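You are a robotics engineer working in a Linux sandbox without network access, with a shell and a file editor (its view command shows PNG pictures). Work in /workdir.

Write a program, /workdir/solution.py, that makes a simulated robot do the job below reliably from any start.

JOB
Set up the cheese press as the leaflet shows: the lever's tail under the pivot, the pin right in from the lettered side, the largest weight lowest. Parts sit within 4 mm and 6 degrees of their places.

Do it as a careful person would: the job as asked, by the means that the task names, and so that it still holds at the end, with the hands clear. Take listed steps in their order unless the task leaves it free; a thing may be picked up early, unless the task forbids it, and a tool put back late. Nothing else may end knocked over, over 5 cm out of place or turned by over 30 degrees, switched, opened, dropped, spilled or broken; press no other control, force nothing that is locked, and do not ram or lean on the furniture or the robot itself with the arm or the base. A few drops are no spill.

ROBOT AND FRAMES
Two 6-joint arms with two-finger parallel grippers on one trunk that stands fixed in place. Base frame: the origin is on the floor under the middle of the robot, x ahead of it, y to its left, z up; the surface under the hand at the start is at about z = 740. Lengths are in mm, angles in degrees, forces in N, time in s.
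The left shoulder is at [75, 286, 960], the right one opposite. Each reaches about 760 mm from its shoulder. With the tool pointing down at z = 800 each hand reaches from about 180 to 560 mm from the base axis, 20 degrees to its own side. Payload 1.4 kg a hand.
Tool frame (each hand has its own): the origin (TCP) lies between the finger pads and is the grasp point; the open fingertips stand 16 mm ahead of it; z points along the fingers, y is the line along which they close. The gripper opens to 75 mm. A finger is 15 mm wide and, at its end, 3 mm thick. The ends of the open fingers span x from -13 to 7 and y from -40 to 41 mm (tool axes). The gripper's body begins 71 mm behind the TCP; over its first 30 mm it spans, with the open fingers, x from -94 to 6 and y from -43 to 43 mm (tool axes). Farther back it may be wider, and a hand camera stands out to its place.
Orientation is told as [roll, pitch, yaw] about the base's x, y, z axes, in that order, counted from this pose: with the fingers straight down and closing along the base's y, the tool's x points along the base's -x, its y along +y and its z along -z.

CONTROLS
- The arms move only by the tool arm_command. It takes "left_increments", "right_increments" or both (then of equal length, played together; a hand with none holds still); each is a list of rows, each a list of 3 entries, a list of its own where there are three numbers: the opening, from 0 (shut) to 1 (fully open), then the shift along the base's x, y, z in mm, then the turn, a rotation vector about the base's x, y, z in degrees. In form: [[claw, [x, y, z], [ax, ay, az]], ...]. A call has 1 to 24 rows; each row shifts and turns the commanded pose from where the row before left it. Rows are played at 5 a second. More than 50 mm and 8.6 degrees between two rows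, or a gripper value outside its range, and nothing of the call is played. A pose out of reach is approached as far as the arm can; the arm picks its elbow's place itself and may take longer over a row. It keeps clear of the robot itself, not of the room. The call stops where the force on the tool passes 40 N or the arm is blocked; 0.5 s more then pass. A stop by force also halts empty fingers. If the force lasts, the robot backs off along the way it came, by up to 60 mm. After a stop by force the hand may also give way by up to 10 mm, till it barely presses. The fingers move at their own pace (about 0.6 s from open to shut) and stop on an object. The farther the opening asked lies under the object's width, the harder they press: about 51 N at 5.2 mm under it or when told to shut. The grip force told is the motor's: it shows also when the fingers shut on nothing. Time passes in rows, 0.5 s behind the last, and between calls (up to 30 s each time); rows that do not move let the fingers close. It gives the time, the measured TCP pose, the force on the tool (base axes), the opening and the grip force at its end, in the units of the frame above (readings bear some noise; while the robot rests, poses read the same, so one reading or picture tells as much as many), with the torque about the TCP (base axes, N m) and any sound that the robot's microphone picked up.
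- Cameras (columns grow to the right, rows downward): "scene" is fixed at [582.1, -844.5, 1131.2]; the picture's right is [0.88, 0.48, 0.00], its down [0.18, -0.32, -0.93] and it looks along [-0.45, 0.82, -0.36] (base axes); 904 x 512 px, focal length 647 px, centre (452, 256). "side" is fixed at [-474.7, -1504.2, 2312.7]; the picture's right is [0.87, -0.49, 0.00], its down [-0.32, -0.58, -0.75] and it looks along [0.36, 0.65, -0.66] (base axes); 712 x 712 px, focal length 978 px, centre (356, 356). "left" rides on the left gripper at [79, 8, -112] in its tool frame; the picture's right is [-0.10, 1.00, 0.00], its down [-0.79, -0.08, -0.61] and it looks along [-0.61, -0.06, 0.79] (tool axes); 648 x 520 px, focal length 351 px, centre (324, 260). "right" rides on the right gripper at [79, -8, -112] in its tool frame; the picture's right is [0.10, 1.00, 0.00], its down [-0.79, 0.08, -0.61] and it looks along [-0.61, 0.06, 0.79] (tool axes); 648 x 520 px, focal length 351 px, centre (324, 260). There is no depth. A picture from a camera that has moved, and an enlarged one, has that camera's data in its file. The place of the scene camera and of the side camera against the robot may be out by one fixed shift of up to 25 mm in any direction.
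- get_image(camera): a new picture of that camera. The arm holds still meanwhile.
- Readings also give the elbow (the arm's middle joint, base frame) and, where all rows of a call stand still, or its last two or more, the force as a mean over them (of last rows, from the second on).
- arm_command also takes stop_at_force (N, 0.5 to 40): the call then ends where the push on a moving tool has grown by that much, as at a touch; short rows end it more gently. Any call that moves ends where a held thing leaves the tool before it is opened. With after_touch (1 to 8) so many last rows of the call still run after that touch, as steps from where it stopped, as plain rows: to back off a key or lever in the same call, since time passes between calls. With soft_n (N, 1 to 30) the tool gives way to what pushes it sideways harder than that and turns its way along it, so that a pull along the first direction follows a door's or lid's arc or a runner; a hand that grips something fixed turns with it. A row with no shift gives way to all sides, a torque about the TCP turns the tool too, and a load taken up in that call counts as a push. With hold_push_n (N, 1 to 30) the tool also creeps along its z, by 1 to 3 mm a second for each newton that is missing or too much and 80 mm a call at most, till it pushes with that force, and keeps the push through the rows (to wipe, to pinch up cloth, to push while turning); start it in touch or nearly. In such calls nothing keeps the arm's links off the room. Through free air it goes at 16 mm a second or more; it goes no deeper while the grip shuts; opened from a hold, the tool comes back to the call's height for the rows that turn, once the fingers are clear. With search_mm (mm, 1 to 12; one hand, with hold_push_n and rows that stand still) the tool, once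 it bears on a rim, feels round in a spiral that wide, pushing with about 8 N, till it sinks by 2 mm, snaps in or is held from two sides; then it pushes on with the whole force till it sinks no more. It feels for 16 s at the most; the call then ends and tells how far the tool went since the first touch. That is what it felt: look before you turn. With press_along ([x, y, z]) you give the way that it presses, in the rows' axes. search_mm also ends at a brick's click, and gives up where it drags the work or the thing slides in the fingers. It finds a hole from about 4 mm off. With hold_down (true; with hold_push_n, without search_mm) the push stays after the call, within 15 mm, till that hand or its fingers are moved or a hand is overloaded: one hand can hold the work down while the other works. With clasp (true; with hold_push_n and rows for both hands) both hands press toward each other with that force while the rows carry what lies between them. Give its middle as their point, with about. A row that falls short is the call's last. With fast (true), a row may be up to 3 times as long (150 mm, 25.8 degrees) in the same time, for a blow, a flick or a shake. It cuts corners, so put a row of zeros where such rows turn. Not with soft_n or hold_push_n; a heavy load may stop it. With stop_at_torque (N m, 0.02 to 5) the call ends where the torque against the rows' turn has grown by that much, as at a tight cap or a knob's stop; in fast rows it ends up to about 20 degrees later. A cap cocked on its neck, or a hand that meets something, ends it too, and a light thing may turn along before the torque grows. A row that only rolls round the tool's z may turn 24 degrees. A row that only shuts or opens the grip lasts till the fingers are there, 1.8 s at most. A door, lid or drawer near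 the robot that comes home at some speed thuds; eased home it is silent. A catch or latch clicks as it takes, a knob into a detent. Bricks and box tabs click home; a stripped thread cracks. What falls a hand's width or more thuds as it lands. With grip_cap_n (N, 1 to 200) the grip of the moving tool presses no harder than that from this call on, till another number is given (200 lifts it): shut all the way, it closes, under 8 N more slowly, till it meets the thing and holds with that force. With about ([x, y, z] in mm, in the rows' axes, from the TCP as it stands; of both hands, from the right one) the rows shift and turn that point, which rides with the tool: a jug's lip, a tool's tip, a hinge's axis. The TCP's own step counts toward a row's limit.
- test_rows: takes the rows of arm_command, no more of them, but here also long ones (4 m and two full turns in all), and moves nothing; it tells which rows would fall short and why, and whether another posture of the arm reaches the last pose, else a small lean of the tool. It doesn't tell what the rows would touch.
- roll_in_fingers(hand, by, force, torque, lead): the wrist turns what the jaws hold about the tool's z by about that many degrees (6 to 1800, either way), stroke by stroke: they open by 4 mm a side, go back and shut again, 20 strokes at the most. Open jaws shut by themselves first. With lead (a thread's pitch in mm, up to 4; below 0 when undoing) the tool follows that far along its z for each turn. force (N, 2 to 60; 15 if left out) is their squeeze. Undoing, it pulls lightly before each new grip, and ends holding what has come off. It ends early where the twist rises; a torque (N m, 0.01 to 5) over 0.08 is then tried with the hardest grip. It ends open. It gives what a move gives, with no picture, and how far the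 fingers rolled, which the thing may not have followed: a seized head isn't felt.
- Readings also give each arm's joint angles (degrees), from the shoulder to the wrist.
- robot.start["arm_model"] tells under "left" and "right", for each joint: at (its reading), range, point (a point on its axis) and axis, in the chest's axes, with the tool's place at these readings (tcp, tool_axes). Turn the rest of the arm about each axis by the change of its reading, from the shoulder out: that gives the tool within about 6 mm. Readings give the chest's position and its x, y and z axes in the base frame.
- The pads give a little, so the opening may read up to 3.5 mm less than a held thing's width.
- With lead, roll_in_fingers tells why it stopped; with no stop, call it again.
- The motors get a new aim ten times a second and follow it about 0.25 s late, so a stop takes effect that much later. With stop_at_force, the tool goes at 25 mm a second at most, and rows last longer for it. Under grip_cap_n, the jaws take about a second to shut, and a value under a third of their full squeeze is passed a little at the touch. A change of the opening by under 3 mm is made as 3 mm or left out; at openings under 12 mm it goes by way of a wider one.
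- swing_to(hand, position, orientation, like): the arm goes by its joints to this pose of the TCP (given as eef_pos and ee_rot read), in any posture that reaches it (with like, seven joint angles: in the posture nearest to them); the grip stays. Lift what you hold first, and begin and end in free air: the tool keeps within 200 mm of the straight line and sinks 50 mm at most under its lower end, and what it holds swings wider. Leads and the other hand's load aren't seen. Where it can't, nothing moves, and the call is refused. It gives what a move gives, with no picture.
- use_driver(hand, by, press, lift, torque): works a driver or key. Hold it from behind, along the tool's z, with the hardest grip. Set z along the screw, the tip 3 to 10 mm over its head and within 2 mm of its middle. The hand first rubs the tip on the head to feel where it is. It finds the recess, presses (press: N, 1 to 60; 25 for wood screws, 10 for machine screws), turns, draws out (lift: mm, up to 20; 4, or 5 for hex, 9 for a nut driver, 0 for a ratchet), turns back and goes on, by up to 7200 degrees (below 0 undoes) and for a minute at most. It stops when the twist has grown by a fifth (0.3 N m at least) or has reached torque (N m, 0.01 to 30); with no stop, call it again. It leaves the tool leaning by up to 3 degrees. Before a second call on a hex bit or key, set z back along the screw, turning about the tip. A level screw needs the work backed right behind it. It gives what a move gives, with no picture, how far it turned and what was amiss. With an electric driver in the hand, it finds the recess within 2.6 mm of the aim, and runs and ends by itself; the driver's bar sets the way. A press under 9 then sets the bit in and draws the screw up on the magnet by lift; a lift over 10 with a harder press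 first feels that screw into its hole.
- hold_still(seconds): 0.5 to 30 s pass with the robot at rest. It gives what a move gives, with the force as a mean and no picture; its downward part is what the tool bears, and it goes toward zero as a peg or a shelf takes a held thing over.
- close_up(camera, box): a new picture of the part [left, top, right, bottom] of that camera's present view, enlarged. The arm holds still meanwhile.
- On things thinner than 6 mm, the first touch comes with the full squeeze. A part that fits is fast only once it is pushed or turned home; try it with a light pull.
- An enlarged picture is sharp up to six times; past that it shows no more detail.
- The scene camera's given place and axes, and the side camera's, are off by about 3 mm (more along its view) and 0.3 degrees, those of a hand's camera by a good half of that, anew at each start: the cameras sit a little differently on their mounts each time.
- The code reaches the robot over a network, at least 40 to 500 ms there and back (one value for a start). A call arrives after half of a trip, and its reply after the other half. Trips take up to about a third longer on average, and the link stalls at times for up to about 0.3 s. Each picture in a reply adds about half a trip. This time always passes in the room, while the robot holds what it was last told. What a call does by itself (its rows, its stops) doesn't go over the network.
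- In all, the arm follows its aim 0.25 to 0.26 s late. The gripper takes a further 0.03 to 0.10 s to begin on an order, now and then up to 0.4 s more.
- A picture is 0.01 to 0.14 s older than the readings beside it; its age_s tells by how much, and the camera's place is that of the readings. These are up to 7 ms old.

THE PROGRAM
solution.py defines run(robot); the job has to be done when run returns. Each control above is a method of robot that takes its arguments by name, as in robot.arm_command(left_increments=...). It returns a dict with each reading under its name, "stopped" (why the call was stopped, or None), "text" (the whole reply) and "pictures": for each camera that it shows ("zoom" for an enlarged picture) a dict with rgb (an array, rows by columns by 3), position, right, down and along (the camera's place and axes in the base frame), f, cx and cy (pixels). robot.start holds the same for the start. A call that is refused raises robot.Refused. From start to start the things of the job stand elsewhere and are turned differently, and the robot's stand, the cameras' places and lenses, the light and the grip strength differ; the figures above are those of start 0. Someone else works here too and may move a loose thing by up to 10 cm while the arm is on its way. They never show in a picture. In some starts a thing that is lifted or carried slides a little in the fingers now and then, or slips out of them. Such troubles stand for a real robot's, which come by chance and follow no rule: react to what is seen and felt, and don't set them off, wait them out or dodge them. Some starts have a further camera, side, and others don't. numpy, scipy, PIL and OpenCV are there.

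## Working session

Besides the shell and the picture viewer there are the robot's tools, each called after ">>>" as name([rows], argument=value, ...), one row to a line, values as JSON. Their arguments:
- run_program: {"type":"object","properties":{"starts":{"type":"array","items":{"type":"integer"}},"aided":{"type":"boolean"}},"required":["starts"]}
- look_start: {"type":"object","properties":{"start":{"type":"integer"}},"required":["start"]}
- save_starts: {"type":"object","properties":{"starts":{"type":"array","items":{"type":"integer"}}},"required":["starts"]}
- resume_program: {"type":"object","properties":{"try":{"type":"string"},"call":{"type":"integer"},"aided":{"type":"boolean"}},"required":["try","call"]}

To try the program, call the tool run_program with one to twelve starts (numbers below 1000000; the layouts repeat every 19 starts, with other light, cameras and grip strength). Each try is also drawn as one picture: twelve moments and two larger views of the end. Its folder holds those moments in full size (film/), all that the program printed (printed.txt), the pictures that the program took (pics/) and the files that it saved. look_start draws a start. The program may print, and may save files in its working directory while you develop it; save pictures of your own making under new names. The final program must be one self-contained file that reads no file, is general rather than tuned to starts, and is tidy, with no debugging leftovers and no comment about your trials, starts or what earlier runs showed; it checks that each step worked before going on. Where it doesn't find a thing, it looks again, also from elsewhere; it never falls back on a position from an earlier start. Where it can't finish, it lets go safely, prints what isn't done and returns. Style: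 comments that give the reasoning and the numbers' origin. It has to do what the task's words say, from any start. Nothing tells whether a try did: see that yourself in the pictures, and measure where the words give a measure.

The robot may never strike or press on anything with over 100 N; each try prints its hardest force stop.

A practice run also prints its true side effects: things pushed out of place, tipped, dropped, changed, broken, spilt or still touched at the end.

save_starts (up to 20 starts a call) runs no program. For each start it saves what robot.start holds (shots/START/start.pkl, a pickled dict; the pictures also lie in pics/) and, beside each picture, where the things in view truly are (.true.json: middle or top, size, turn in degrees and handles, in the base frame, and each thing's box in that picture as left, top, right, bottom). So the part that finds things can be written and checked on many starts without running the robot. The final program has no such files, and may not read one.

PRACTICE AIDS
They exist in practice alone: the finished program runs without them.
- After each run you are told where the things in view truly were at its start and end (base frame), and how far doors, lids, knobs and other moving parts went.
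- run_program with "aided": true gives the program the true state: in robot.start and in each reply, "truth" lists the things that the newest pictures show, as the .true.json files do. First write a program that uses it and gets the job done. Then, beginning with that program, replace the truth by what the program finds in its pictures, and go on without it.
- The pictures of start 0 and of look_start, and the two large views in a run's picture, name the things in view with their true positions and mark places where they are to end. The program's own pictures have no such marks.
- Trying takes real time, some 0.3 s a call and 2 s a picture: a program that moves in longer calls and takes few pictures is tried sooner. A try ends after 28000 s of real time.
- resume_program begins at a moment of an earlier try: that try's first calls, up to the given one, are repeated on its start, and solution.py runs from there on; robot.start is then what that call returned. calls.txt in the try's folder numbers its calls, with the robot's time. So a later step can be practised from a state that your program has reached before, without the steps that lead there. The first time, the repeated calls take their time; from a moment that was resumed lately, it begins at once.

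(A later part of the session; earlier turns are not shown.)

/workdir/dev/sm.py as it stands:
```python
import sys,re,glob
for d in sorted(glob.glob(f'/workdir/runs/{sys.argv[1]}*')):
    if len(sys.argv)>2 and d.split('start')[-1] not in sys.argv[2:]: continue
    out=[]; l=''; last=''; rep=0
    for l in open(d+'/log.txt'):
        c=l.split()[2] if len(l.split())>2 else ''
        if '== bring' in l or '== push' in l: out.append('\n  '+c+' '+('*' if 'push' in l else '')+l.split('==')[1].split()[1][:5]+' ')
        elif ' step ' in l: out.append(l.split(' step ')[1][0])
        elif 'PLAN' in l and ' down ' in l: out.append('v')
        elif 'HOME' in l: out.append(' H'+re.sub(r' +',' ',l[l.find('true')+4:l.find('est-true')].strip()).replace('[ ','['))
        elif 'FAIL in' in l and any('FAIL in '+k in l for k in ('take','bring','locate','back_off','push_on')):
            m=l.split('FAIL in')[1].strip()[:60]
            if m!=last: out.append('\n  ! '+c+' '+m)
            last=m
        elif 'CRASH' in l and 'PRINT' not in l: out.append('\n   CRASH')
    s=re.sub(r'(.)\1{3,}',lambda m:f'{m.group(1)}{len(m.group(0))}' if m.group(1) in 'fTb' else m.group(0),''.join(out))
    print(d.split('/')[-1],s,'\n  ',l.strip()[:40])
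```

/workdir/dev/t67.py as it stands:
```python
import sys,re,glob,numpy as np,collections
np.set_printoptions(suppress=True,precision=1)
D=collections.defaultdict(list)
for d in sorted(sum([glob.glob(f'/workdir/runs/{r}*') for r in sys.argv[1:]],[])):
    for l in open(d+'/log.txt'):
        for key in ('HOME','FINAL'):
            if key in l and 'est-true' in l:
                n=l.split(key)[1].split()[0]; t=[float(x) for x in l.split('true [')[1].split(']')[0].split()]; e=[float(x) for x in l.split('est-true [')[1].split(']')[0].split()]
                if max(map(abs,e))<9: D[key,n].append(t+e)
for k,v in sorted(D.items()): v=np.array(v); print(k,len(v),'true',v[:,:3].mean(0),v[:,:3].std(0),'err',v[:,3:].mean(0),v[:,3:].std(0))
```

>>> run_program(starts=[0,2,10,12,1,4,7,13,14,15,16,17], aided=true)

```text
start 0: the program ran to its end; ended at 1034 s after 557 calls; force stops 0; side effects: none; picture: runs/023_start0/film.png
truly, at the start (base frame, mm): cheese press base middle [330.0, -42.0, 832.0], turned -87.0 degrees; whey pan middle [222.0, 231.0, 759.0], turned -88.0 degrees; draining plate middle [376.0, 237.0, 760.0], turned -88.0 degrees; cheese mold middle [212.0, -296.0, 784.0], turned -31.0 degrees; curd follower middle [335.0, -305.0, 768.0], turned -90.0 degrees; forked plunger middle [420.0, -305.0, 788.0], turned -90.0 degrees; press lever middle [292.0, 349.0, 787.0], turned 2.0 degrees; plunger pin middle [207.0, -417.0, 759.0], turned -90.0 degrees; large iron weight middle [285.0, -417.0, 757.0], turned -90.0 degrees; medium iron weight middle [355.0, -417.0, 757.0], turned -90.0 degrees; small iron weight middle [459.0, -382.0, 756.0], turned 131.0 degrees; cheese press parts board middle [305.0, -355.0, 752.0], turned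 -90.0 degrees; cheese press parts board middle [295.0, 264.0, 749.0], turned -88.0 degrees; cheese press leaflet middle [581.0, -13.0, 873.0], turned -90.0 degrees; blue t-shirt middle [485.0, -616.0, 768.0], its own corners (two of the hem, then the upper outer ends) [[422.0, -598.0, 742.0], [451.0, -685.0, 742.0], [481.0, -712.0, 741.0], [441.0, -534.0, 741.0]], the middle of its top edge [585.0, -637.0, 742.0], 20% lying open
truly, at the end (base frame, mm): cheese press base middle [330.0, -42.0, 832.0], turned -87.0 degrees; whey pan middle [327.0, 8.0, 771.0], turned -143.0 degrees; draining plate middle [328.0, 8.0, 776.0], turned -84.0 degrees; cheese mold middle [328.0, 9.0, 805.0], turned -101.0 degrees; curd follower middle [328.0, 9.0, 833.0], turned 140.0 degrees; forked plunger middle [328.0, 9.0, 865.0], turned 93.0 degrees; press lever middle [330.0, -41.0, 913.0], turned -87.0 degrees; plunger pin middle [323.0, 7.0, 889.0], turned -87.0 degrees; large iron weight middle [336.0, -162.0, 907.0], turned -12.0 degrees; medium iron weight middle [335.0, -162.0, 921.0], turned 63.0 degrees; small iron weight middle [336.0, -162.0, 935.0], turned -117.0 degrees; cheese press parts board middle [305.0, -355.0, 752.0], turned -90.0 degrees; cheese press parts board middle [295.0, 264.0, 749.0], turned -88.0 degrees; blue t-shirt middle [485.0, -616.0, 768.0], its own corners (two of the hem, then the upper outer ends) [[422.0, -598.0, 742.0], [451.0, -685.0, 742.0], [481.0, -712.0, 741.0], [441.0, -534.0, 741.0]], the middle of its top edge [585.0, -637.0, 742.0], 20% lying open
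The cheese press is set up.

start 2: the program ran to its end; ended at 1093 s after 671 calls; force stops 0; side effects: none; picture: runs/023_start2/film.png
truly, at the start (base frame, mm): cheese press base middle [506.0, -51.0, 832.0], turned -88.0 degrees; whey pan middle [419.0, 237.0, 759.0], turned -92.0 degrees; draining plate middle [574.0, 232.0, 760.0], turned -92.0 degrees; cheese mold middle [391.0, -301.0, 784.0], turned 35.0 degrees; curd follower middle [551.0, -282.0, 768.0], turned 108.0 degrees; forked plunger middle [650.0, -343.0, 788.0], turned -26.0 degrees; press lever middle [497.0, 350.0, 787.0], turned -2.0 degrees; plunger pin middle [407.0, -417.0, 759.0], turned -90.0 degrees; large iron weight middle [485.0, -417.0, 757.0], turned -90.0 degrees; medium iron weight middle [555.0, -417.0, 757.0], turned -90.0 degrees; small iron weight middle [644.0, -435.0, 757.0], turned 148.0 degrees; cheese press parts board middle [495.0, 265.0, 749.0], turned -92.0 degrees; cheese press parts board middle [505.0, -355.0, 752.0], turned -90.0 degrees
truly, at the end (base frame, mm): cheese press base middle [506.0, -51.0, 832.0], turned -88.0 degrees; whey pan middle [503.0, 0.0, 771.0], turned 125.0 degrees; draining plate middle [505.0, 0.0, 776.0], turned -62.0 degrees; cheese mold middle [505.0, 1.0, 805.0], turned 65.0 degrees; curd follower middle [505.0, 2.0, 833.0], turned 109.0 degrees; forked plunger middle [505.0, 1.0, 865.0], turned 92.0 degrees; press lever middle [506.0, -51.0, 913.0], turned -88.0 degrees; plunger pin middle [498.0, 0.0, 889.0], turned -92.0 degrees; large iron weight middle [510.0, -171.0, 907.0], turned -71.0 degrees; medium iron weight middle [509.0, -172.0, 921.0], turned 34.0 degrees; small iron weight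 middle [510.0, -171.0, 935.0], turned -109.0 degrees; cheese press parts board middle [505.0, -355.0, 752.0], turned -90.0 degrees; cheese press parts board middle [495.0, 265.0, 749.0], turned -92.0 degrees
The cheese press is set up.

start 10: the program ran to its end; ended at 851 s after 532 calls; force stops 0; side effects: none; picture: runs/023_start10/film.png
truly, at the start (base frame, mm): cheese press base middle [437.0, 97.0, 832.0], turned 5.0 degrees; whey pan middle [362.0, 285.0, 759.0], turned -90.0 degrees; draining plate middle [518.0, 327.0, 760.0], turned -85.0 degrees; cheese mold middle [333.0, -193.0, 784.0], turned -60.0 degrees; curd follower middle [485.0, -205.0, 768.0], turned -90.0 degrees; forked plunger middle [570.0, -205.0, 788.0], turned -90.0 degrees; press lever middle [428.0, 435.0, 787.0], turned 5.0 degrees; plunger pin middle [357.0, -317.0, 759.0], turned -90.0 degrees; large iron weight middle [435.0, -317.0, 757.0], turned -90.0 degrees; medium iron weight middle [505.0, -317.0, 757.0], turned -90.0 degrees; small iron weight middle [595.0, -269.0, 757.0], turned 168.0 degrees; cheese press parts board middle [436.0, 351.0, 749.0], turned -85.0 degrees; cheese press parts board middle [455.0, -255.0, 752.0], turned -90.0 degrees; blue t-shirt middle [635.0, -516.0, 768.0], its own corners (two of the hem, then the upper outer ends) [[572.0, -498.0, 742.0], [601.0, -585.0, 742.0], [631.0, -612.0, 741.0], [591.0, -434.0, 741.0]], the middle of its top edge [735.0, -537.0, 742.0], 20% lying open
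truly, at the end (base frame, mm): cheese press base middle [417.0, 45.0, 832.0], turned 10.0 degrees; whey pan middle [368.0, 36.0, 771.0], turned -80.0 degrees; draining plate middle [367.0, 37.0, 776.0], turned 43.0 degrees; cheese mold middle [367.0, 37.0, 805.0], turned 26.0 degrees; curd follower middle [366.0, 37.0, 833.0], turned -48.0 degrees; forked plunger middle [366.0, 37.0, 865.0], turned 10.0 degrees; press lever middle [416.0, 45.0, 913.0], turned 10.0 degrees; plunger pin middle [368.0, 31.0, 889.0], turned 7.0 degrees; large iron weight middle [534.0, 66.0, 907.0], turned -126.0 degrees; medium iron weight middle [535.0, 66.0, 921.0], turned -128.0 degrees; small iron weight middle [535.0, 66.0, 935.0], turned -91.0 degrees; cheese press parts board middle [436.0, 351.0, 749.0], turned -85.0 degrees; cheese press parts board middle [455.0, -255.0, 752.0], turned -90.0 degrees
The cheese press is set up.

start 12: the program ran to its end; ended at 1002 s after 583 calls; force stops 0; side effects: none; picture: runs/023_start12/film.png
truly, at the start (base frame, mm): cheese press base middle [528.0, 50.0, 832.0], turned -87.0 degrees; whey pan middle [416.0, 322.0, 759.0], turned -89.0 degrees; draining plate middle [571.0, 325.0, 760.0], turned -89.0 degrees; cheese mold middle [389.0, -215.0, 784.0], turned 19.0 degrees; curd follower middle [535.0, -205.0, 768.0], turned -90.0 degrees; forked plunger middle [628.0, -234.0, 788.0], turned -104.0 degrees; press lever middle [488.0, 438.0, 787.0], turned 1.0 degrees; plunger pin middle [407.0, -317.0, 759.0], turned -90.0 degrees; large iron weight middle [485.0, -317.0, 757.0], turned -90.0 degrees; medium iron weight middle [555.0, -317.0, 757.0], turned -90.0 degrees; small iron weight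 middle [615.0, -317.0, 757.0], turned -90.0 degrees; cheese press parts board middle [491.0, 353.0, 749.0], turned -89.0 degrees; cheese press parts board middle [505.0, -255.0, 752.0], turned -90.0 degrees
truly, at the end (base frame, mm): cheese press base middle [528.0, 50.0, 832.0], turned -87.0 degrees; whey pan middle [524.0, 100.0, 771.0], turned -56.0 degrees; draining plate middle [525.0, 101.0, 776.0], turned -117.0 degrees; cheese mold middle [526.0, 101.0, 805.0], turned 92.0 degrees; curd follower middle [526.0, 101.0, 833.0], turned -71.0 degrees; forked plunger middle [526.0, 100.0, 865.0], turned -86.0 degrees; press lever middle [528.0, 50.0, 913.0], turned -87.0 degrees; plunger pin middle [520.0, 99.0, 889.0], turned -87.0 degrees; large iron weight middle [535.0, -71.0, 907.0], turned -12.0 degrees; medium iron weight middle [535.0, -70.0, 921.0], turned -132.0 degrees; small iron weight middle [535.0, -71.0, 935.0], turned -117.0 degrees; cheese press parts board middle [491.0, 353.0, 749.0], turned -89.0 degrees; cheese press parts board middle [505.0, -255.0, 752.0], turned -90.0 degrees
The cheese press is set up.

start 1: the program ran to its end; ended at 1129 s after 601 calls; force stops 0; side effects: none; picture: runs/023_start1/film.png
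truly, at the start (base frame, mm): cheese press base middle [448.0, 54.0, 832.0], turned -99.0 degrees; whey pan middle [374.0, 327.0, 759.0], turned -90.0 degrees; draining plate middle [519.0, 340.0, 760.0], turned -84.0 degrees; cheese mold middle [338.0, -193.0, 784.0], turned 87.0 degrees; curd follower middle [485.0, -205.0, 768.0], turned -90.0 degrees; forked plunger middle [570.0, -205.0, 788.0], turned -90.0 degrees; press lever middle [449.0, 441.0, 787.0], turned 0.0 degrees; plunger pin middle [357.0, -317.0, 759.0], turned -90.0 degrees; large iron weight middle [435.0, -317.0, 757.0], turned -90.0 degrees; medium iron weight middle [505.0, -317.0, 757.0], turned -90.0 degrees; small iron weight middle [574.0, -307.0, 757.0], turned -99.0 degrees; cheese press parts board middle [449.0, 356.0, 749.0], turned -90.0 degrees; cheese press parts board middle [455.0, -255.0, 752.0], turned -90.0 degrees; blue t-shirt middle [635.0, -516.0, 768.0], its own corners (two of the hem, then the upper outer ends) [[572.0, -498.0, 742.0], [601.0, -585.0, 742.0], [631.0, -612.0, 741.0], [591.0, -434.0, 741.0]], the middle of its top edge [735.0, -537.0, 742.0], 20% lying open
truly, at the end (base frame, mm): cheese press base middle [448.0, 54.0, 832.0], turned -99.0 degrees; whey pan middle [455.0, 103.0, 771.0], turned 22.0 degrees; draining plate middle [456.0, 104.0, 776.0], turned -106.0 degrees; cheese mold middle [457.0, 105.0, 805.0], turned -110.0 degrees; curd follower middle [456.0, 105.0, 833.0], turned -23.0 degrees; forked plunger middle [456.0, 105.0, 865.0], turned -99.0 degrees; press lever middle [448.0, 54.0, 913.0], turned -99.0 degrees; plunger pin middle [449.0, 105.0, 889.0], turned -100.0 degrees; large iron weight middle [430.0, -66.0, 907.0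], turned -98.0 degrees; medium iron weight middle [429.0, -65.0, 921.0], turned -23.0 degrees; small iron weight middle [429.0, -66.0, 935.0], turned -154.0 degrees; cheese press parts board middle [449.0, 356.0, 749.0], turned -90.0 degrees; cheese press parts board middle [455.0, -255.0, 752.0], turned -90.0 degrees; blue t-shirt middle [635.0, -516.0, 768.0], its own corners (two of the hem, then the upper outer ends) [[572.0, -498.0, 742.0], [601.0, -585.0, 742.0], [631.0, -612.0, 741.0], [591.0, -434.0, 741.0]], the middle of its top edge [735.0, -537.0, 742.0], 20% lying open
The cheese press is set up.

start 4: the program ran to its end; ended at 1349 s after 680 calls; force stops 0; side effects: none; picture: runs/023_start4/film.png
truly, at the start (base frame, mm): cheese press base middle [438.0, -51.0, 832.0], turned 176.0 degrees; whey pan middle [340.0, 240.0, 759.0], turned -56.0 degrees; draining plate middle [519.0, 223.0, 760.0], turned -99.0 degrees; cheese mold middle [386.0, -268.0, 784.0], turned 88.0 degrees; curd follower middle [488.0, -247.0, 768.0], turned -90.0 degrees; forked plunger middle [573.0, -248.0, 788.0], turned -90.0 degrees; press lever middle [456.0, 349.0, 787.0], turned -9.0 degrees; plunger pin middle [359.0, -359.0, 759.0], turned -90.0 degrees; large iron weight middle [437.0, -359.0, 757.0], turned -90.0 degrees; medium iron weight middle [507.0, -359.0, 757.0], turned -90.0 degrees; small iron weight middle [567.0, -360.0, 757.0], turned -90.0 degrees; cheese press parts board middle [444.0, 265.0, 749.0], turned -99.0 degrees; cheese press parts board middle [457.0, -297.0, 752.0], turned -90.0 degrees
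truly, at the end (base frame, mm): cheese press base middle [438.0, -52.0, 832.0], turned 176.0 degrees; whey pan middle [488.0, -56.0, 771.0], turned -74.0 degrees; draining plate middle [489.0, -57.0, 776.0], turned -118.0 degrees; cheese mold middle [489.0, -58.0, 805.0], turned 68.0 degrees; curd follower middle [490.0, -57.0, 833.0], turned -72.0 degrees; forked plunger middle [490.0, -56.0, 865.0], turned -4.0 degrees; press lever middle [439.0, -52.0, 913.0], turned 176.0 degrees; plunger pin middle [489.0, -50.0, 889.0], turned 175.0 degrees; large iron weight middle [319.0, -44.0, 907.0], turned -49.0 degrees; medium iron weight middle [318.0, -44.0, 921.0], turned -94.0 degrees; small iron weight middle [318.0, -44.0, 935.0], turned -33.0 degrees; cheese press parts board middle [458.0, -297.0, 752.0], turned -90.0 degrees; cheese press parts board middle [444.0, 265.0, 749.0], turned -99.0 degrees
The cheese press is set up.

start 7: the program ran to its end; ended at 946 s after 566 calls; force stops 0; side effects: none; picture: runs/023_start7/film.png
truly, at the start (base frame, mm): cheese press base middle [357.0, -66.0, 832.0], turned -91.0 degrees; whey pan middle [258.0, 232.0, 759.0], turned -94.0 degrees; draining plate middle [413.0, 221.0, 760.0], turned -94.0 degrees; cheese mold middle [270.0, -310.0, 784.0], turned -90.0 degrees; curd follower middle [408.0, -308.0, 768.0], turned 4.0 degrees; forked plunger middle [487.0, -340.0, 788.0], turned -137.0 degrees; press lever middle [341.0, 341.0, 787.0], turned -4.0 degrees; plunger pin middle [257.0, -417.0, 759.0], turned -90.0 degrees; large iron weight middle [335.0, -417.0, 757.0], turned -90.0 degrees; medium iron weight middle [405.0, -417.0, 757.0], turned -90.0 degrees; small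 iron weight middle [489.0, -425.0, 757.0], turned 147.0 degrees; cheese press parts board middle [355.0, -355.0, 752.0], turned -90.0 degrees; cheese press parts board middle [335.0, 256.0, 749.0], turned -94.0 degrees; blue t-shirt middle [535.0, -616.0, 768.0], its own corners (two of the hem, then the upper outer ends) [[472.0, -598.0, 742.0], [501.0, -685.0, 742.0], [531.0, -712.0, 741.0], [491.0, -534.0, 741.0]], the middle of its top edge [635.0, -637.0, 742.0], 20% lying open; cheese press leaflet middle [625.0, -82.0, 873.0], turned -90.0 degrees
truly, at the end (base frame, mm): cheese press base middle [357.0, -66.0, 832.0], turned -91.0 degrees; whey pan middle [356.0, -17.0, 771.0], turned 95.0 degrees; draining plate middle [357.0, -16.0, 776.0], turned -40.0 degrees; cheese mold middle [358.0, -16.0, 805.0], turned -83.0 degrees; curd follower middle [358.0, -16.0, 834.0], turned -103.0 degrees; forked plunger middle [358.0, -17.0, 865.0], turned -91.0 degrees; press lever middle [357.0, -66.0, 913.0], turned -91.0 degrees; plunger pin middle [352.0, -17.0, 889.0], turned -91.0 degrees; large iron weight middle [355.0, -187.0, 907.0], turned -78.0 degrees; medium iron weight middle [354.0, -187.0, 921.0], turned 179.0 degrees; small iron weight middle [354.0, -187.0, 935.0], turned -46.0 degrees; cheese press parts board middle [355.0, -355.0, 752.0], turned -90.0 degrees; cheese press parts board middle [335.0, 256.0, 749.0], turned -94.0 degrees; blue t-shirt middle [535.0, -616.0, 768.0], its own corners (two of the hem, then the upper outer ends) [[472.0, -598.0, 742.0], [501.0, -685.0, 742.0], [531.0, -712.0, 741.0], [491.0, -534.0, 741.0]], the middle of its top edge [635.0, -637.0, 742.0], 20% lying open
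The cheese press is set up.

start 13: the program ran to its end; ended at 1002 s after 542 calls; force stops 0; side effects: none; picture: runs/023_start13/film.png
truly, at the start (base frame, mm): cheese press base middle [483.0, 60.0, 832.0], turned -92.0 degrees; whey pan middle [364.0, 305.0, 759.0], turned 88.0 degrees; draining plate middle [516.0, 323.0, 760.0], turned 176.0 degrees; cheese mold middle [369.0, -217.0, 784.0], turned -88.0 degrees; curd follower middle [488.0, -196.0, 768.0], turned 7.0 degrees; forked plunger middle [569.0, -203.0, 788.0], turned -88.0 degrees; press lever middle [446.0, 442.0, 787.0], turned 1.0 degrees; plunger pin middle [361.0, -324.0, 759.0], turned -88.0 degrees; large iron weight middle [439.0, -321.0, 757.0], turned -88.0 degrees; medium iron weight middle [509.0, -318.0, 757.0], turned -88.0 degrees; small iron weight middle [602.0, -259.0, 757.0], turned 46.0 degrees; cheese press parts board middle [456.0, -258.0, 752.0], turned -88.0 degrees; cheese press parts board middle [448.0, 357.0, 749.0], turned -89.0 degrees; blue t-shirt middle [635.0, -516.0, 768.0], its own corners (two of the hem, then the upper outer ends) [[572.0, -498.0, 742.0], [601.0, -585.0, 742.0], [631.0, -612.0, 741.0], [591.0, -433.0, 741.0]], the middle of its top edge [735.0, -537.0, 742.0], 20% lying open
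truly, at the end (base frame, mm): cheese press base middle [483.0, 60.0, 832.0], turned -92.0 degrees; whey pan middle [485.0, 110.0, 771.0], turned 180.0 degrees; draining plate middle [485.0, 111.0, 776.0], turned 173.0 degrees; cheese mold middle [486.0, 112.0, 805.0], turned -7.0 degrees; curd follower middle [487.0, 112.0, 833.0], turned 37.0 degrees; forked plunger middle [486.0, 112.0, 865.0], turned -93.0 degrees; press lever middle [484.0, 61.0, 913.0], turned -92.0 degrees; plunger pin middle [481.0, 111.0, 889.0], turned -94.0 degrees; large iron weight middle [479.0, -60.0, 907.0], turned 31.0 degrees; medium iron weight middle [478.0, -60.0, 921.0], turned -150.0 degrees; small iron weight middle [478.0, -60.0, 935.0], turned 88.0 degrees; cheese press parts board middle [448.0, 357.0, 749.0], turned -89.0 degrees; cheese press parts board middle [456.0, -258.0, 752.0], turned -88.0 degrees; blue t-shirt middle [635.0, -516.0, 768.0], its own corners (two of the hem, then the upper outer ends) [[572.0, -498.0, 742.0], [601.0, -585.0, 742.0], [631.0, -612.0, 741.0], [591.0, -433.0, 741.0]], the middle of its top edge [735.0, -537.0, 742.0], 20% lying open
The cheese press is set up.

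start 14: the program ran to its end; ended at 1459 s after 802 calls; force stops 0; side effects: none; picture: runs/023_start14/film.png
truly, at the start (base frame, mm): cheese press base middle [402.0, -55.0, 832.0], turned -92.0 degrees; whey pan middle [318.0, 230.0, 759.0], turned -135.0 degrees; draining plate middle [481.0, 238.0, 760.0], turned -90.0 degrees; cheese mold middle [315.0, -315.0, 784.0], turned -86.0 degrees; curd follower middle [429.0, -302.0, 768.0], turned -86.0 degrees; forked plunger middle [514.0, -297.0, 788.0], turned -86.0 degrees; press lever middle [400.0, 353.0, 787.0], turned 0.0 degrees; plunger pin middle [309.0, -423.0, 759.0], turned -86.0 degrees; large iron weight middle [387.0, -417.0, 757.0], turned -86.0 degrees; medium iron weight middle [457.0, -413.0, 757.0], turned -86.0 degrees; small iron weight middle [541.0, -385.0, 757.0], turned -124.0 degrees; cheese press parts board middle [403.0, -354.0, 752.0], turned -86.0 degrees; cheese press parts board middle [401.0, 268.0, 749.0], turned -90.0 degrees; blue t-shirt middle [585.0, -616.0, 768.0], its own corners (two of the hem, then the upper outer ends) [[522.0, -598.0, 742.0], [551.0, -685.0, 742.0], [581.0, -712.0, 741.0], [541.0, -534.0, 741.0]], the middle of its top edge [685.0, -637.0, 742.0], 20% lying open
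truly, at the end (base frame, mm): cheese press base middle [402.0, -55.0, 832.0], turned -92.0 degrees; whey pan middle [402.0, -5.0, 771.0], turned -124.0 degrees; draining plate middle [402.0, -5.0, 776.0], turned -35.0 degrees; cheese mold middle [403.0, -4.0, 805.0], turned -50.0 degrees; curd follower middle [403.0, -3.0, 833.0], turned 134.0 degrees; forked plunger middle [403.0, -4.0, 865.0], turned 88.0 degrees; press lever middle [401.0, -55.0, 913.0], turned -92.0 degrees; plunger pin middle [396.0, -5.0, 889.0], turned -93.0 degrees; large iron weight middle [397.0, -176.0, 907.0], turned 167.0 degrees; medium iron weight middle [398.0, -176.0, 921.0], turned 91.0 degrees; small iron weight middle [397.0, -176.0, 935.0], turned -141.0 degrees; cheese press parts board middle [403.0, -354.0, 752.0], turned -86.0 degrees; cheese press parts board middle [401.0, 268.0, 749.0], turned -90.0 degrees; blue t-shirt middle [585.0, -616.0, 768.0], its own corners (two of the hem, then the upper outer ends) [[522.0, -598.0, 742.0], [551.0, -685.0, 742.0], [581.0, -712.0, 741.0], [541.0, -534.0, 741.0]], the middle of its top edge [685.0, -637.0, 742.0], 20% lying open
The cheese press is set up.

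start 15: the program ran to its end; ended at 1087 s after 608 calls; force stops 0; side effects: none; picture: runs/023_start15/film.png
truly, at the start (base frame, mm): cheese press base middle [528.0, -115.0, 832.0], turned -90.0 degrees; whey pan middle [415.0, 179.0, 759.0], turned -88.0 degrees; draining plate middle [571.0, 160.0, 760.0], turned -19.0 degrees; cheese mold middle [420.0, -360.0, 784.0], turned -90.0 degrees; curd follower middle [535.0, -355.0, 768.0], turned -90.0 degrees; forked plunger middle [620.0, -355.0, 788.0], turned -90.0 degrees; press lever middle [486.0, 296.0, 787.0], turned 2.0 degrees; plunger pin middle [407.0, -467.0, 759.0], turned -90.0 degrees; large iron weight middle [485.0, -467.0, 757.0], turned -90.0 degrees; medium iron weight middle [555.0, -467.0, 757.0], turned -90.0 degrees; small iron weight middle [615.0, -425.0, 757.0], turned 165.0 degrees; cheese press parts board middle [489.0, 211.0, 749.0], turned -88.0 degrees; cheese press parts board middle [505.0, -405.0, 752.0], turned -90.0 degrees
truly, at the end (base frame, mm): cheese press base middle [528.0, -115.0, 832.0], turned -90.0 degrees; whey pan middle [528.0, -64.0, 771.0], turned -112.0 degrees; draining plate middle [528.0, -63.0, 776.0], turned 8.0 degrees; cheese mold middle [529.0, -63.0, 805.0], turned -61.0 degrees; curd follower middle [528.0, -62.0, 833.0], turned -91.0 degrees; forked plunger middle [528.0, -63.0, 865.0], turned -89.0 degrees; press lever middle [528.0, -114.0, 913.0], turned -90.0 degrees; plunger pin middle [523.0, -64.0, 889.0], turned -90.0 degrees; large iron weight middle [528.0, -235.0, 907.0], turned -165.0 degrees; medium iron weight middle [528.0, -235.0, 921.0], turned -150.0 degrees; small iron weight middle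 [528.0, -236.0, 935.0], turned 102.0 degrees; cheese press parts board middle [505.0, -405.0, 752.0], turned -90.0 degrees; cheese press parts board middle [489.0, 211.0, 749.0], turned -88.0 degrees
The cheese press is set up.

start 16: the program ran to its end; ended at 1039 s after 590 calls; force stops 0; side effects: none; picture: runs/023_start16/film.png
truly, at the start (base frame, mm): cheese press base middle [428.0, -58.0, 832.0], turned -93.0 degrees; whey pan middle [370.0, 221.0, 759.0], turned -84.0 degrees; draining plate middle [524.0, 236.0, 760.0], turned -84.0 degrees; cheese mold middle [341.0, -303.0, 784.0], turned -142.0 degrees; curd follower middle [485.0, -305.0, 768.0], turned -90.0 degrees; forked plunger middle [601.0, -335.0, 788.0], turned -43.0 degrees; press lever middle [432.0, 343.0, 787.0], turned 6.0 degrees; plunger pin middle [357.0, -417.0, 759.0], turned -90.0 degrees; large iron weight middle [435.0, -417.0, 757.0], turned -90.0 degrees; medium iron weight middle [505.0, -417.0, 757.0], turned -90.0 degrees; small iron weight middle [598.0, -407.0, 757.0], turned 173.0 degrees; cheese press parts board middle [455.0, -355.0, 752.0], turned -90.0 degrees; cheese press parts board middle [442.0, 258.0, 749.0], turned -84.0 degrees
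truly, at the end (base frame, mm): cheese press base middle [428.0, -58.0, 832.0], turned -93.0 degrees; whey pan middle [431.0, -8.0, 771.0], turned -46.0 degrees; draining plate middle [431.0, -7.0, 776.0], turned -133.0 degrees; cheese mold middle [431.0, -8.0, 805.0], turned -66.0 degrees; curd follower middle [431.0, -8.0, 833.0], turned -93.0 degrees; forked plunger middle [432.0, -8.0, 865.0], turned 87.0 degrees; press lever middle [428.0, -57.0, 913.0], turned -94.0 degrees; plunger pin middle [426.0, -8.0, 889.0], turned -95.0 degrees; large iron weight middle [420.0, -178.0, 907.0], turned -168.0 degrees; medium iron weight middle [420.0, -178.0, 921.0], turned 176.0 degrees; small iron weight middle [421.0, -178.0, 935.0], turned 155.0 degrees; cheese press parts board middle [455.0, -355.0, 752.0], turned -90.0 degrees; cheese press parts board middle [442.0, 258.0, 749.0], turned -84.0 degrees
The cheese press is set up.

start 17: the program ran to its end; ended at 994 s after 537 calls; force stops 0; side effects: none; picture: runs/023_start17/film.png
truly, at the start (base frame, mm): cheese press base middle [395.0, -96.0, 832.0], turned -79.0 degrees; whey pan middle [243.0, 198.0, 759.0], turned 84.0 degrees; draining plate middle [426.0, 179.0, 760.0], turned -95.0 degrees; cheese mold middle [270.0, -360.0, 784.0], turned -90.0 degrees; curd follower middle [385.0, -355.0, 768.0], turned -90.0 degrees; forked plunger middle [470.0, -355.0, 788.0], turned -90.0 degrees; press lever middle [354.0, 300.0, 787.0], turned -5.0 degrees; plunger pin middle [257.0, -467.0, 759.0], turned -90.0 degrees; large iron weight middle [335.0, -467.0, 757.0], turned -90.0 degrees; medium iron weight middle [405.0, -467.0, 757.0], turned -90.0 degrees; small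 iron weight middle [465.0, -467.0, 757.0], turned -90.0 degrees; cheese press parts board middle [355.0, -405.0, 752.0], turned -90.0 degrees; cheese press parts board middle [349.0, 215.0, 749.0], turned -95.0 degrees; cheese press leaflet middle [631.0, -97.0, 873.0], turned -91.0 degrees
truly, at the end (base frame, mm): cheese press base middle [395.0, -96.0, 832.0], turned -79.0 degrees; whey pan middle [386.0, -47.0, 771.0], turned -9.0 degrees; draining plate middle [386.0, -46.0, 776.0], turned -133.0 degrees; cheese mold middle [387.0, -46.0, 805.0], turned -87.0 degrees; curd follower middle [386.0, -46.0, 833.0], turned 131.0 degrees; forked plunger middle [386.0, -46.0, 865.0], turned 100.0 degrees; press lever middle [395.0, -96.0, 913.0], turned -79.0 degrees; plunger pin middle [380.0, -49.0, 889.0], turned -80.0 degrees; large iron weight middle [417.0, -214.0, 907.0], turned 172.0 degrees; medium iron weight middle [417.0, -215.0, 921.0], turned 159.0 degrees; small iron weight middle [417.0, -215.0, 935.0], turned 158.0 degrees; cheese press parts board middle [355.0, -405.0, 752.0], turned -90.0 degrees; cheese press parts board middle [349.0, 215.0, 749.0], turned -95.0 degrees; blue t-shirt middle [535.0, -666.0, 768.0], its own corners (two of the hem, then the upper outer ends) [[472.0, -648.0, 742.0], [501.0, -735.0, 742.0], [531.0, -762.0, 741.0], [491.0, -584.0, 741.0]], the middle of its top edge [635.0, -687.0, 742.0], 20% lying open
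The cheese press is set up.
```

```bash
cd /workdir/dev; python3 sm.py 023; grep -h FINAL ../runs/023_start*/log.txt | head -3; python3 t67.py 023
```

```text
023_start0 
  c40 pan fffTT H[-0.1 -0.4 22. ]
  c72 plate f4T6 H[1. 0.6 26. ]
  c115 mold fffTTT H[-1. 0.7 31. ]
  c146 follo fffT4 H[1. 0.6 76. ]
  c179 plung f6T4 H[-0. 0.6 88. ]
  c235 lever f5TTTfffT4ffT
  c313 *lever bfffT H[1. 0. 137.]v
  c346 pin vfTTT
  c376 pin fffT6 H[0.3 -16.4 150. ]
  c427 large fffT6 H[170.1 -0.3 161. ]
  c476 mediu f4T5 H[170.1 -1.3 174. ]
  c525 small fffTTT H[170.1 -0.3 188. ] 
   2427 1033.5 c557 END
023_start1 
  c36 pan f5TTT H[0.4 0.2 22. ]
  c80 plate fffTT H[1.3 0.4 26. ]
  c115 mold fffTTT H[-1.8 0.9 31. ]
  c151 follo fffT6 H[0.4 0.2 76. ]
  c189 plung f9T6
  c258 *plung bT4 H[0. 2.2 88. ]
  c291 lever f4TTTfffT4ffT H[0.9 0.1 137. ]
  c370 pin fffT6 H[0.4 -16.9 150. ]
  c418 *lever bfT5 H[0. -1. 137.]
  c459 large fffT6 H[171.2 2. 161. ]
  c511 mediu fffT6 H[170.5 -0.2 174. ]
  c561 small f6TTT H[171.5 0. 188. ] 
   2540 1128.3 c601 END
023_start10 
  c33 pan fffTT H[0.2 -0.4 22. ]
  c62 plate f4TT H[1.2 -0.5 26. ]
  c96 mold f6T6 H[0.4 0.6 31. ]
  c142 follo f5T4b4f4T4 H[-0.6 0.8 76. ]
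  c207 plung f8T4 H[0.5 1.6 88. ]
  c268 lever fffTTTffT4ffTT H[1. 0. 137.]
  c341 pin fffT6 H[0.1 -16.5 150. ]
  c389 large fffT7 H[169. 1.3 161. ]
  c441 mediu fffT5 H[169.7 -0.8 174. ]
  ! c482 take the small weight is not where it was
  c496 small fffT4 H[169.9 0.2 188. ] 
   2192 851.3 c532 END
023_start12 
  c34 pan f4TT H[-0.1 -1.4 22. ]
  c68 plate f5TT H[1.9 -1.5 26. ]
  c105 mold f4T5 H[-1. 0.7 31. ]
  c144 follo f5T4 H[-1. 0.7 76. ]
  c180 plung f5T4 H[-1. 1.7 88. ]v
  c231 lever vfT
  c261 lever f5T4f8T6fT H[-0.1 -0.9 137. ]
  c367 *plung T H[-0.1 -0.4 88. ]
  c388 pin f5T6 H[-0.4 -17.4 150. ]
  c444 large f4T7 H[171.3 1.7 161. ]
  c498 mediu fffT6 H[170.2 0.7 174. ]
  c548 small f4TTT H[171.2 0.7 188. ] 
   2315 1002.0 c583 END
023_start13 
  c34 pan f7TTT H[1. 0.3 22. ]
  c80 plate fffTT H[1. -0.7 26. ]
  c112 mold f4TTT H[-2.1 1.2 31. ]
  c145 follo f7T5 H[-0.1 1.3 76. ]
  c187 plung fffT5 H[-1.1 2.2 88. ]
  c235 lever f4TTTffT4f5TT
  c320 *lever bfT H[-0. 1. 137.]
  c347 pin f4T6 H[-0.9 -15.8 150. ]
  c401 large f6T7 H[170.1 0.2 161. ]
  c461 mediu fffT6 H[170.1 -0.8 174. ]
  c510 small fffTTT H[170.1 -0.8 188. ] 
   2331 1001.1 c542 END
023_start14 
  c38 pan fffTT H[-0.1 1.3 22. ]
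  ! c71 back_off the left arm stopped short (stopped in row 15 (left
  c85 plate fffTT H[0.1 -2.7 26. ]
  c118 mold fffTTT H[0. -1.7 31. ]
  c150 follo fffT4 H[-0. -0.7 76. ]
  c183 plung f7T6 H[1. 0.3 88. ]
  c247 lever f4TTTbbffTTTf16
  ! c351 bring the lever does not go inb7
  c374 lever vfT
  c405 lever fffTTTfffT4fffT H[1. 0. 137.]v
  c482 pin vfT
  c505 pin f4T7 H[0.9 -16.7 150. ]
  c559 *lever bbbfTT
  c590 *lever bbfT
  c617 *lever bf5T4 H[2. -0.8 137. ]
  ! c663 back_off the right arm stopped short (stopped in row 9 (righ
  c674 large fffT6 H[171.1 0.2 161. ]
  c723 mediu fffT5 H[171.1 0.2 174. ]
  c771 small fffTTT H[171.1 -0.8 188. ] 
   3266 1458.8 c802 END
023_start15 
  c36 pan f6TT H[0. 0. 22.]
  c74 plate f5TTT H[0. -1. 26.]
  ! c114 back_off the right arm stopped short (stopped in row 16 (rig
  c125 mold fffTTT H[0. 0. 31.]
  c156 follo f4T6 H[0. 1. 76.]
  c197 plung f5T6 H[-1. 1. 88.]v
  c254 lever vfT
  c284 lever f4TTbbf6T5f4T4fT
  c393 *lever bfTT H[1. 0. 137.]
  c423 pin fffT7 H[-1. -17. 150.]
  c476 large fffT7 H[170. 2. 161.]
  c530 mediu fffT5 H[170. 0. 174.]
  c577 small fffTTT H[171. 0. 188.] 
   2442 1086.7 c608 END
023_start16 
  c35 pan fffTT H[-0.1 1.4 22. ]
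  c68 plate fffTT H[-0.1 0.4 26. ]
  c101 mold fffT6 H[1. -0.6 31. ]
  c138 follo f4T5 H[-0.1 0.4 76. ]
  c177 plung f12T4 H[0.9 0.4 88. ]
  c249 lever f7TTbbffT4fffT6f5TT
  c377 *lever bffT H[0.1 -0.2 137. ]
  c407 pin fffT6 H[-0.2 -16.6 150. ]
  c457 large fffT6 H[170.3 -1.7 161. ]
  c506 mediu f4T6 H[169.3 -1.8 174. ]
  c559 small fffTTT H[170.2 -0.7 188. ] 
   2444 1038.2 c590 END
023_start17 
  c37 pan f4TT H[0.2 0.5 22. ]
  c74 plate fffTT H[-0. -0.5 26. ]
  c104 mold fffTTT H[0.4 1.5 31. ]
  c136 follo fffT4 H[1.2 0.3 76. ]
  c169 plung f8T4 H[0.2 0.5 88. ]
  c228 lever fffTTTbbfffT4fffT4ffT H[2. -0.2 137. ]v
  c330 pin vfTTT
  c361 pin fffT6 H[0.4 -17.7 150. ]
  c411 large fffT6 H[170.8 -2.1 161. ]
  c460 mediu fffT5 H[171.2 -0.1 174. ]
  c506 small fffTTT H[171. -1.1 188. ] 
   2391 993.4 c537 END
023_start2 
  c35 pan fffTT H[-1. -0.2 22. ]
  c68 plate fffTT H[-0. -0.3 26. ]
  c101 mold f5T5 H[-0. 0.7 31. ]
  c140 follo fffT4 H[-1. 1.8 76. ]
  c174 plung f7T4 H[1. 0.7 88. ]v
  c229 lever vfTT
  c262 lever fffTTbbf7T5f4T4fT H[-0. -0.1 137. ]
  c380 *plung TT H[-2. 1.8 88. ]
  c404 *lever bffT H[1. 0. 137.]
  c434 pin f4T7 H[-0.4 -15.3 150. ]
  c490 *lever bbffT H[0.9 -1.1 137. ]
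  c523 large f4T8 H[171. -2.2 161. ]
  c579 mediu f5T5 H[171. -2.2 174. ]
  c633 small fffT5 H[170.1 -0.2 188. ] 
   2622 1092.7 c671 END
023_start4 
  c36 pan f4TT H[-0.2 1.5 22. ]
  c69 plate fffTTT H[-0.2 0.5 26. ]
  c104 mold f6TTT H[-1.2 0.4 31. ]
  c146 follo f5T4 H[-0.2 0.5 76. ]
  c185 plung f6T4 H[-0.2 0.5 88. ]v
  c236 lever vfTTT
  c269 lever fffT4fffT4f4T H[1. 0. 137.]v
  c351 pin vfTT
  c381 pin f4T10
  c442 *pin bbT7
  c486 *pin bTTT H[1.5 -12.4 150. ]
  c517 *lever bffT H[0. -0.1 137. ]
  c545 large fffT7 H[170.3 0.4 161. ]
  c596 mediu f4T5 H[170.3 0.4 174. ]
  c647 small fffTTT H[170.3 0.4 188. ] 
   2961 1348.2 c680 END
023_start7 
  c37 pan fffTT H[1. -1.9 22. ]
  c73 plate f5TT H[1. -1.9 26. ]
  c112 mold fffTTT H[1. 0.1 31. ]
  c143 follo fffT4 H[0. -0.9 76. ]
  c177 plung f7T4 H[1. -1.9 88. ]
  c233 lever f5TTbbffTTTfffT4ffT H[2. 1. 137.]v
  c334 pin vfTT
  c361 pin fffT6 H[0.9 -16.9 150. ]
  c411 *lever bfT H[1. -0. 137.]
  c440 large fffT6 H[171. 1.1 161. ]
  c488 mediu fffT5 H[171. -0.9 174. ]
  c532 small fffTTT H[171. -0.9 188. ] 
   2310 945.9 c566 END
2427 1033.5 c557 FINAL pan true [-0.1 -0.4 22. ] est-true [ 0.4 -0.4 -0.4]
2427 1033.5 c557 FINAL plate true [-0.   0.6 26. ] est-true [ 0.5  0.  -0.5]
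2427 1033.5 c557 FINAL mold true [-1.   0.7 31. ] est-true [1.  0.2 0. ]
('FINAL', 'follower') 12 true [-1.5  0.6 75.1] [0.9 0.7 0.3] err [0.6 0.2 0.7] [0.5 0.7 0.3]
('FINAL', 'large') 12 true [170.3  -0.1 160. ] [0.7 0.7 0. ] err [0.4 0.4 0.5] [0.5 0.8 0.5]
('FINAL', 'lever') 12 true [  0.5   0.1 136. ] [0.5 0.5 0. ] err [-0.2  0.1  1.6] [0.6 0.4 0.2]
('FINAL', 'medium') 12 true [170.5  -0.5 174. ] [0.4 0.7 0. ] err [0.2 0.4 0.6] [0.4 0.9 0.5]
('FINAL', 'mold') 12 true [-1.1  0.8 31. ] [0.7 0.8 0. ] err [ 0.7  0.2 -0.1] [0.6 0.7 0.3]
('FINAL', 'pan') 12 true [-0.1 -0.5 22. ] [0.5 0.8 0. ] err [ 0.2  0.4 -0.5] [0.4 0.6 0.1]
('FINAL', 'pin') 12 true [ -0.4 -17.6 149. ] [1. 1. 0.] err [ 0.3 -0.1  0.1] [0.8 0.8 0.3]
('FINAL', 'plate') 12 true [-0.8  0.2 26. ] [0.6 0.8 0. ] err [ 0.5  0.3 -0.5] [0.5 0.7 0.3]
('FINAL', 'plunger') 12 true [-1.1  0.5 87. ] [1.  0.6 0. ] err [-0.5  0.5  0.7] [0.6 0.5 0.2]
('FINAL', 'small') 12 true [170.6  -0.3 188. ] [0.5 0.5 0. ] err [0.4 0.3 0.6] [0.4 0.5 0.4]
('HOME', 'follower') 12 true [-0.   0.5 76. ] [0.6 0.7 0. ] err [ 0.3 -0.3  0.1] [0.6 0.5 0.2]
('HOME', 'large') 12 true [170.5   0.2 161. ] [0.6 1.5 0. ] err [0.4 0.1 0.7] [0.5 0.9 0.2]
('HOME', 'lever') 18 true [  0.8  -0.1 137. ] [0.7 0.6 0. ] err [0.1 0.3 1.5] [0.6 0.6 0.2]
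('HOME', 'medium') 12 true [170.4  -0.6 174. ] [0.6 0.9 0. ] err [0.3 0.3 1.1] [0.4 0.9 0.2]
('HOME', 'mold') 12 true [-0.4  0.4 31. ] [1.  0.8 0. ] err [ 0.6 -0.3  0. ] [0.7 0.7 0.2]
('HOME', 'pan') 12 true [ 0.1  0.1 22. ] [0.5 1.  0. ] err [ 0.3 -0.2 -0.4] [0.3 0.7 0.2]
('HOME', 'pin') 12 true [  0.1 -16.3 150. ] [0.7 1.3 0. ] err [ 0.6 -0.1 -0.6] [0.4 0.7 0.2]
('HOME', 'plate') 12 true [ 0.6 -0.6 26. ] [0.7 1.  0. ] err [ 0.1  0.  -0.8] [0.5 0.6 0.2]
('HOME', 'plunger') 14 true [-0.1  0.8 88. ] [0.9 1.1 0. ] err [ 0.7 -0.2  0.5] [0.7 0.7 0.3]
('HOME', 'small') 12 true [170.6  -0.3 188. ] [0.5 0.5 0. ] err [0.4 0.3 0.6] [0.4 0.6 0.4]
```

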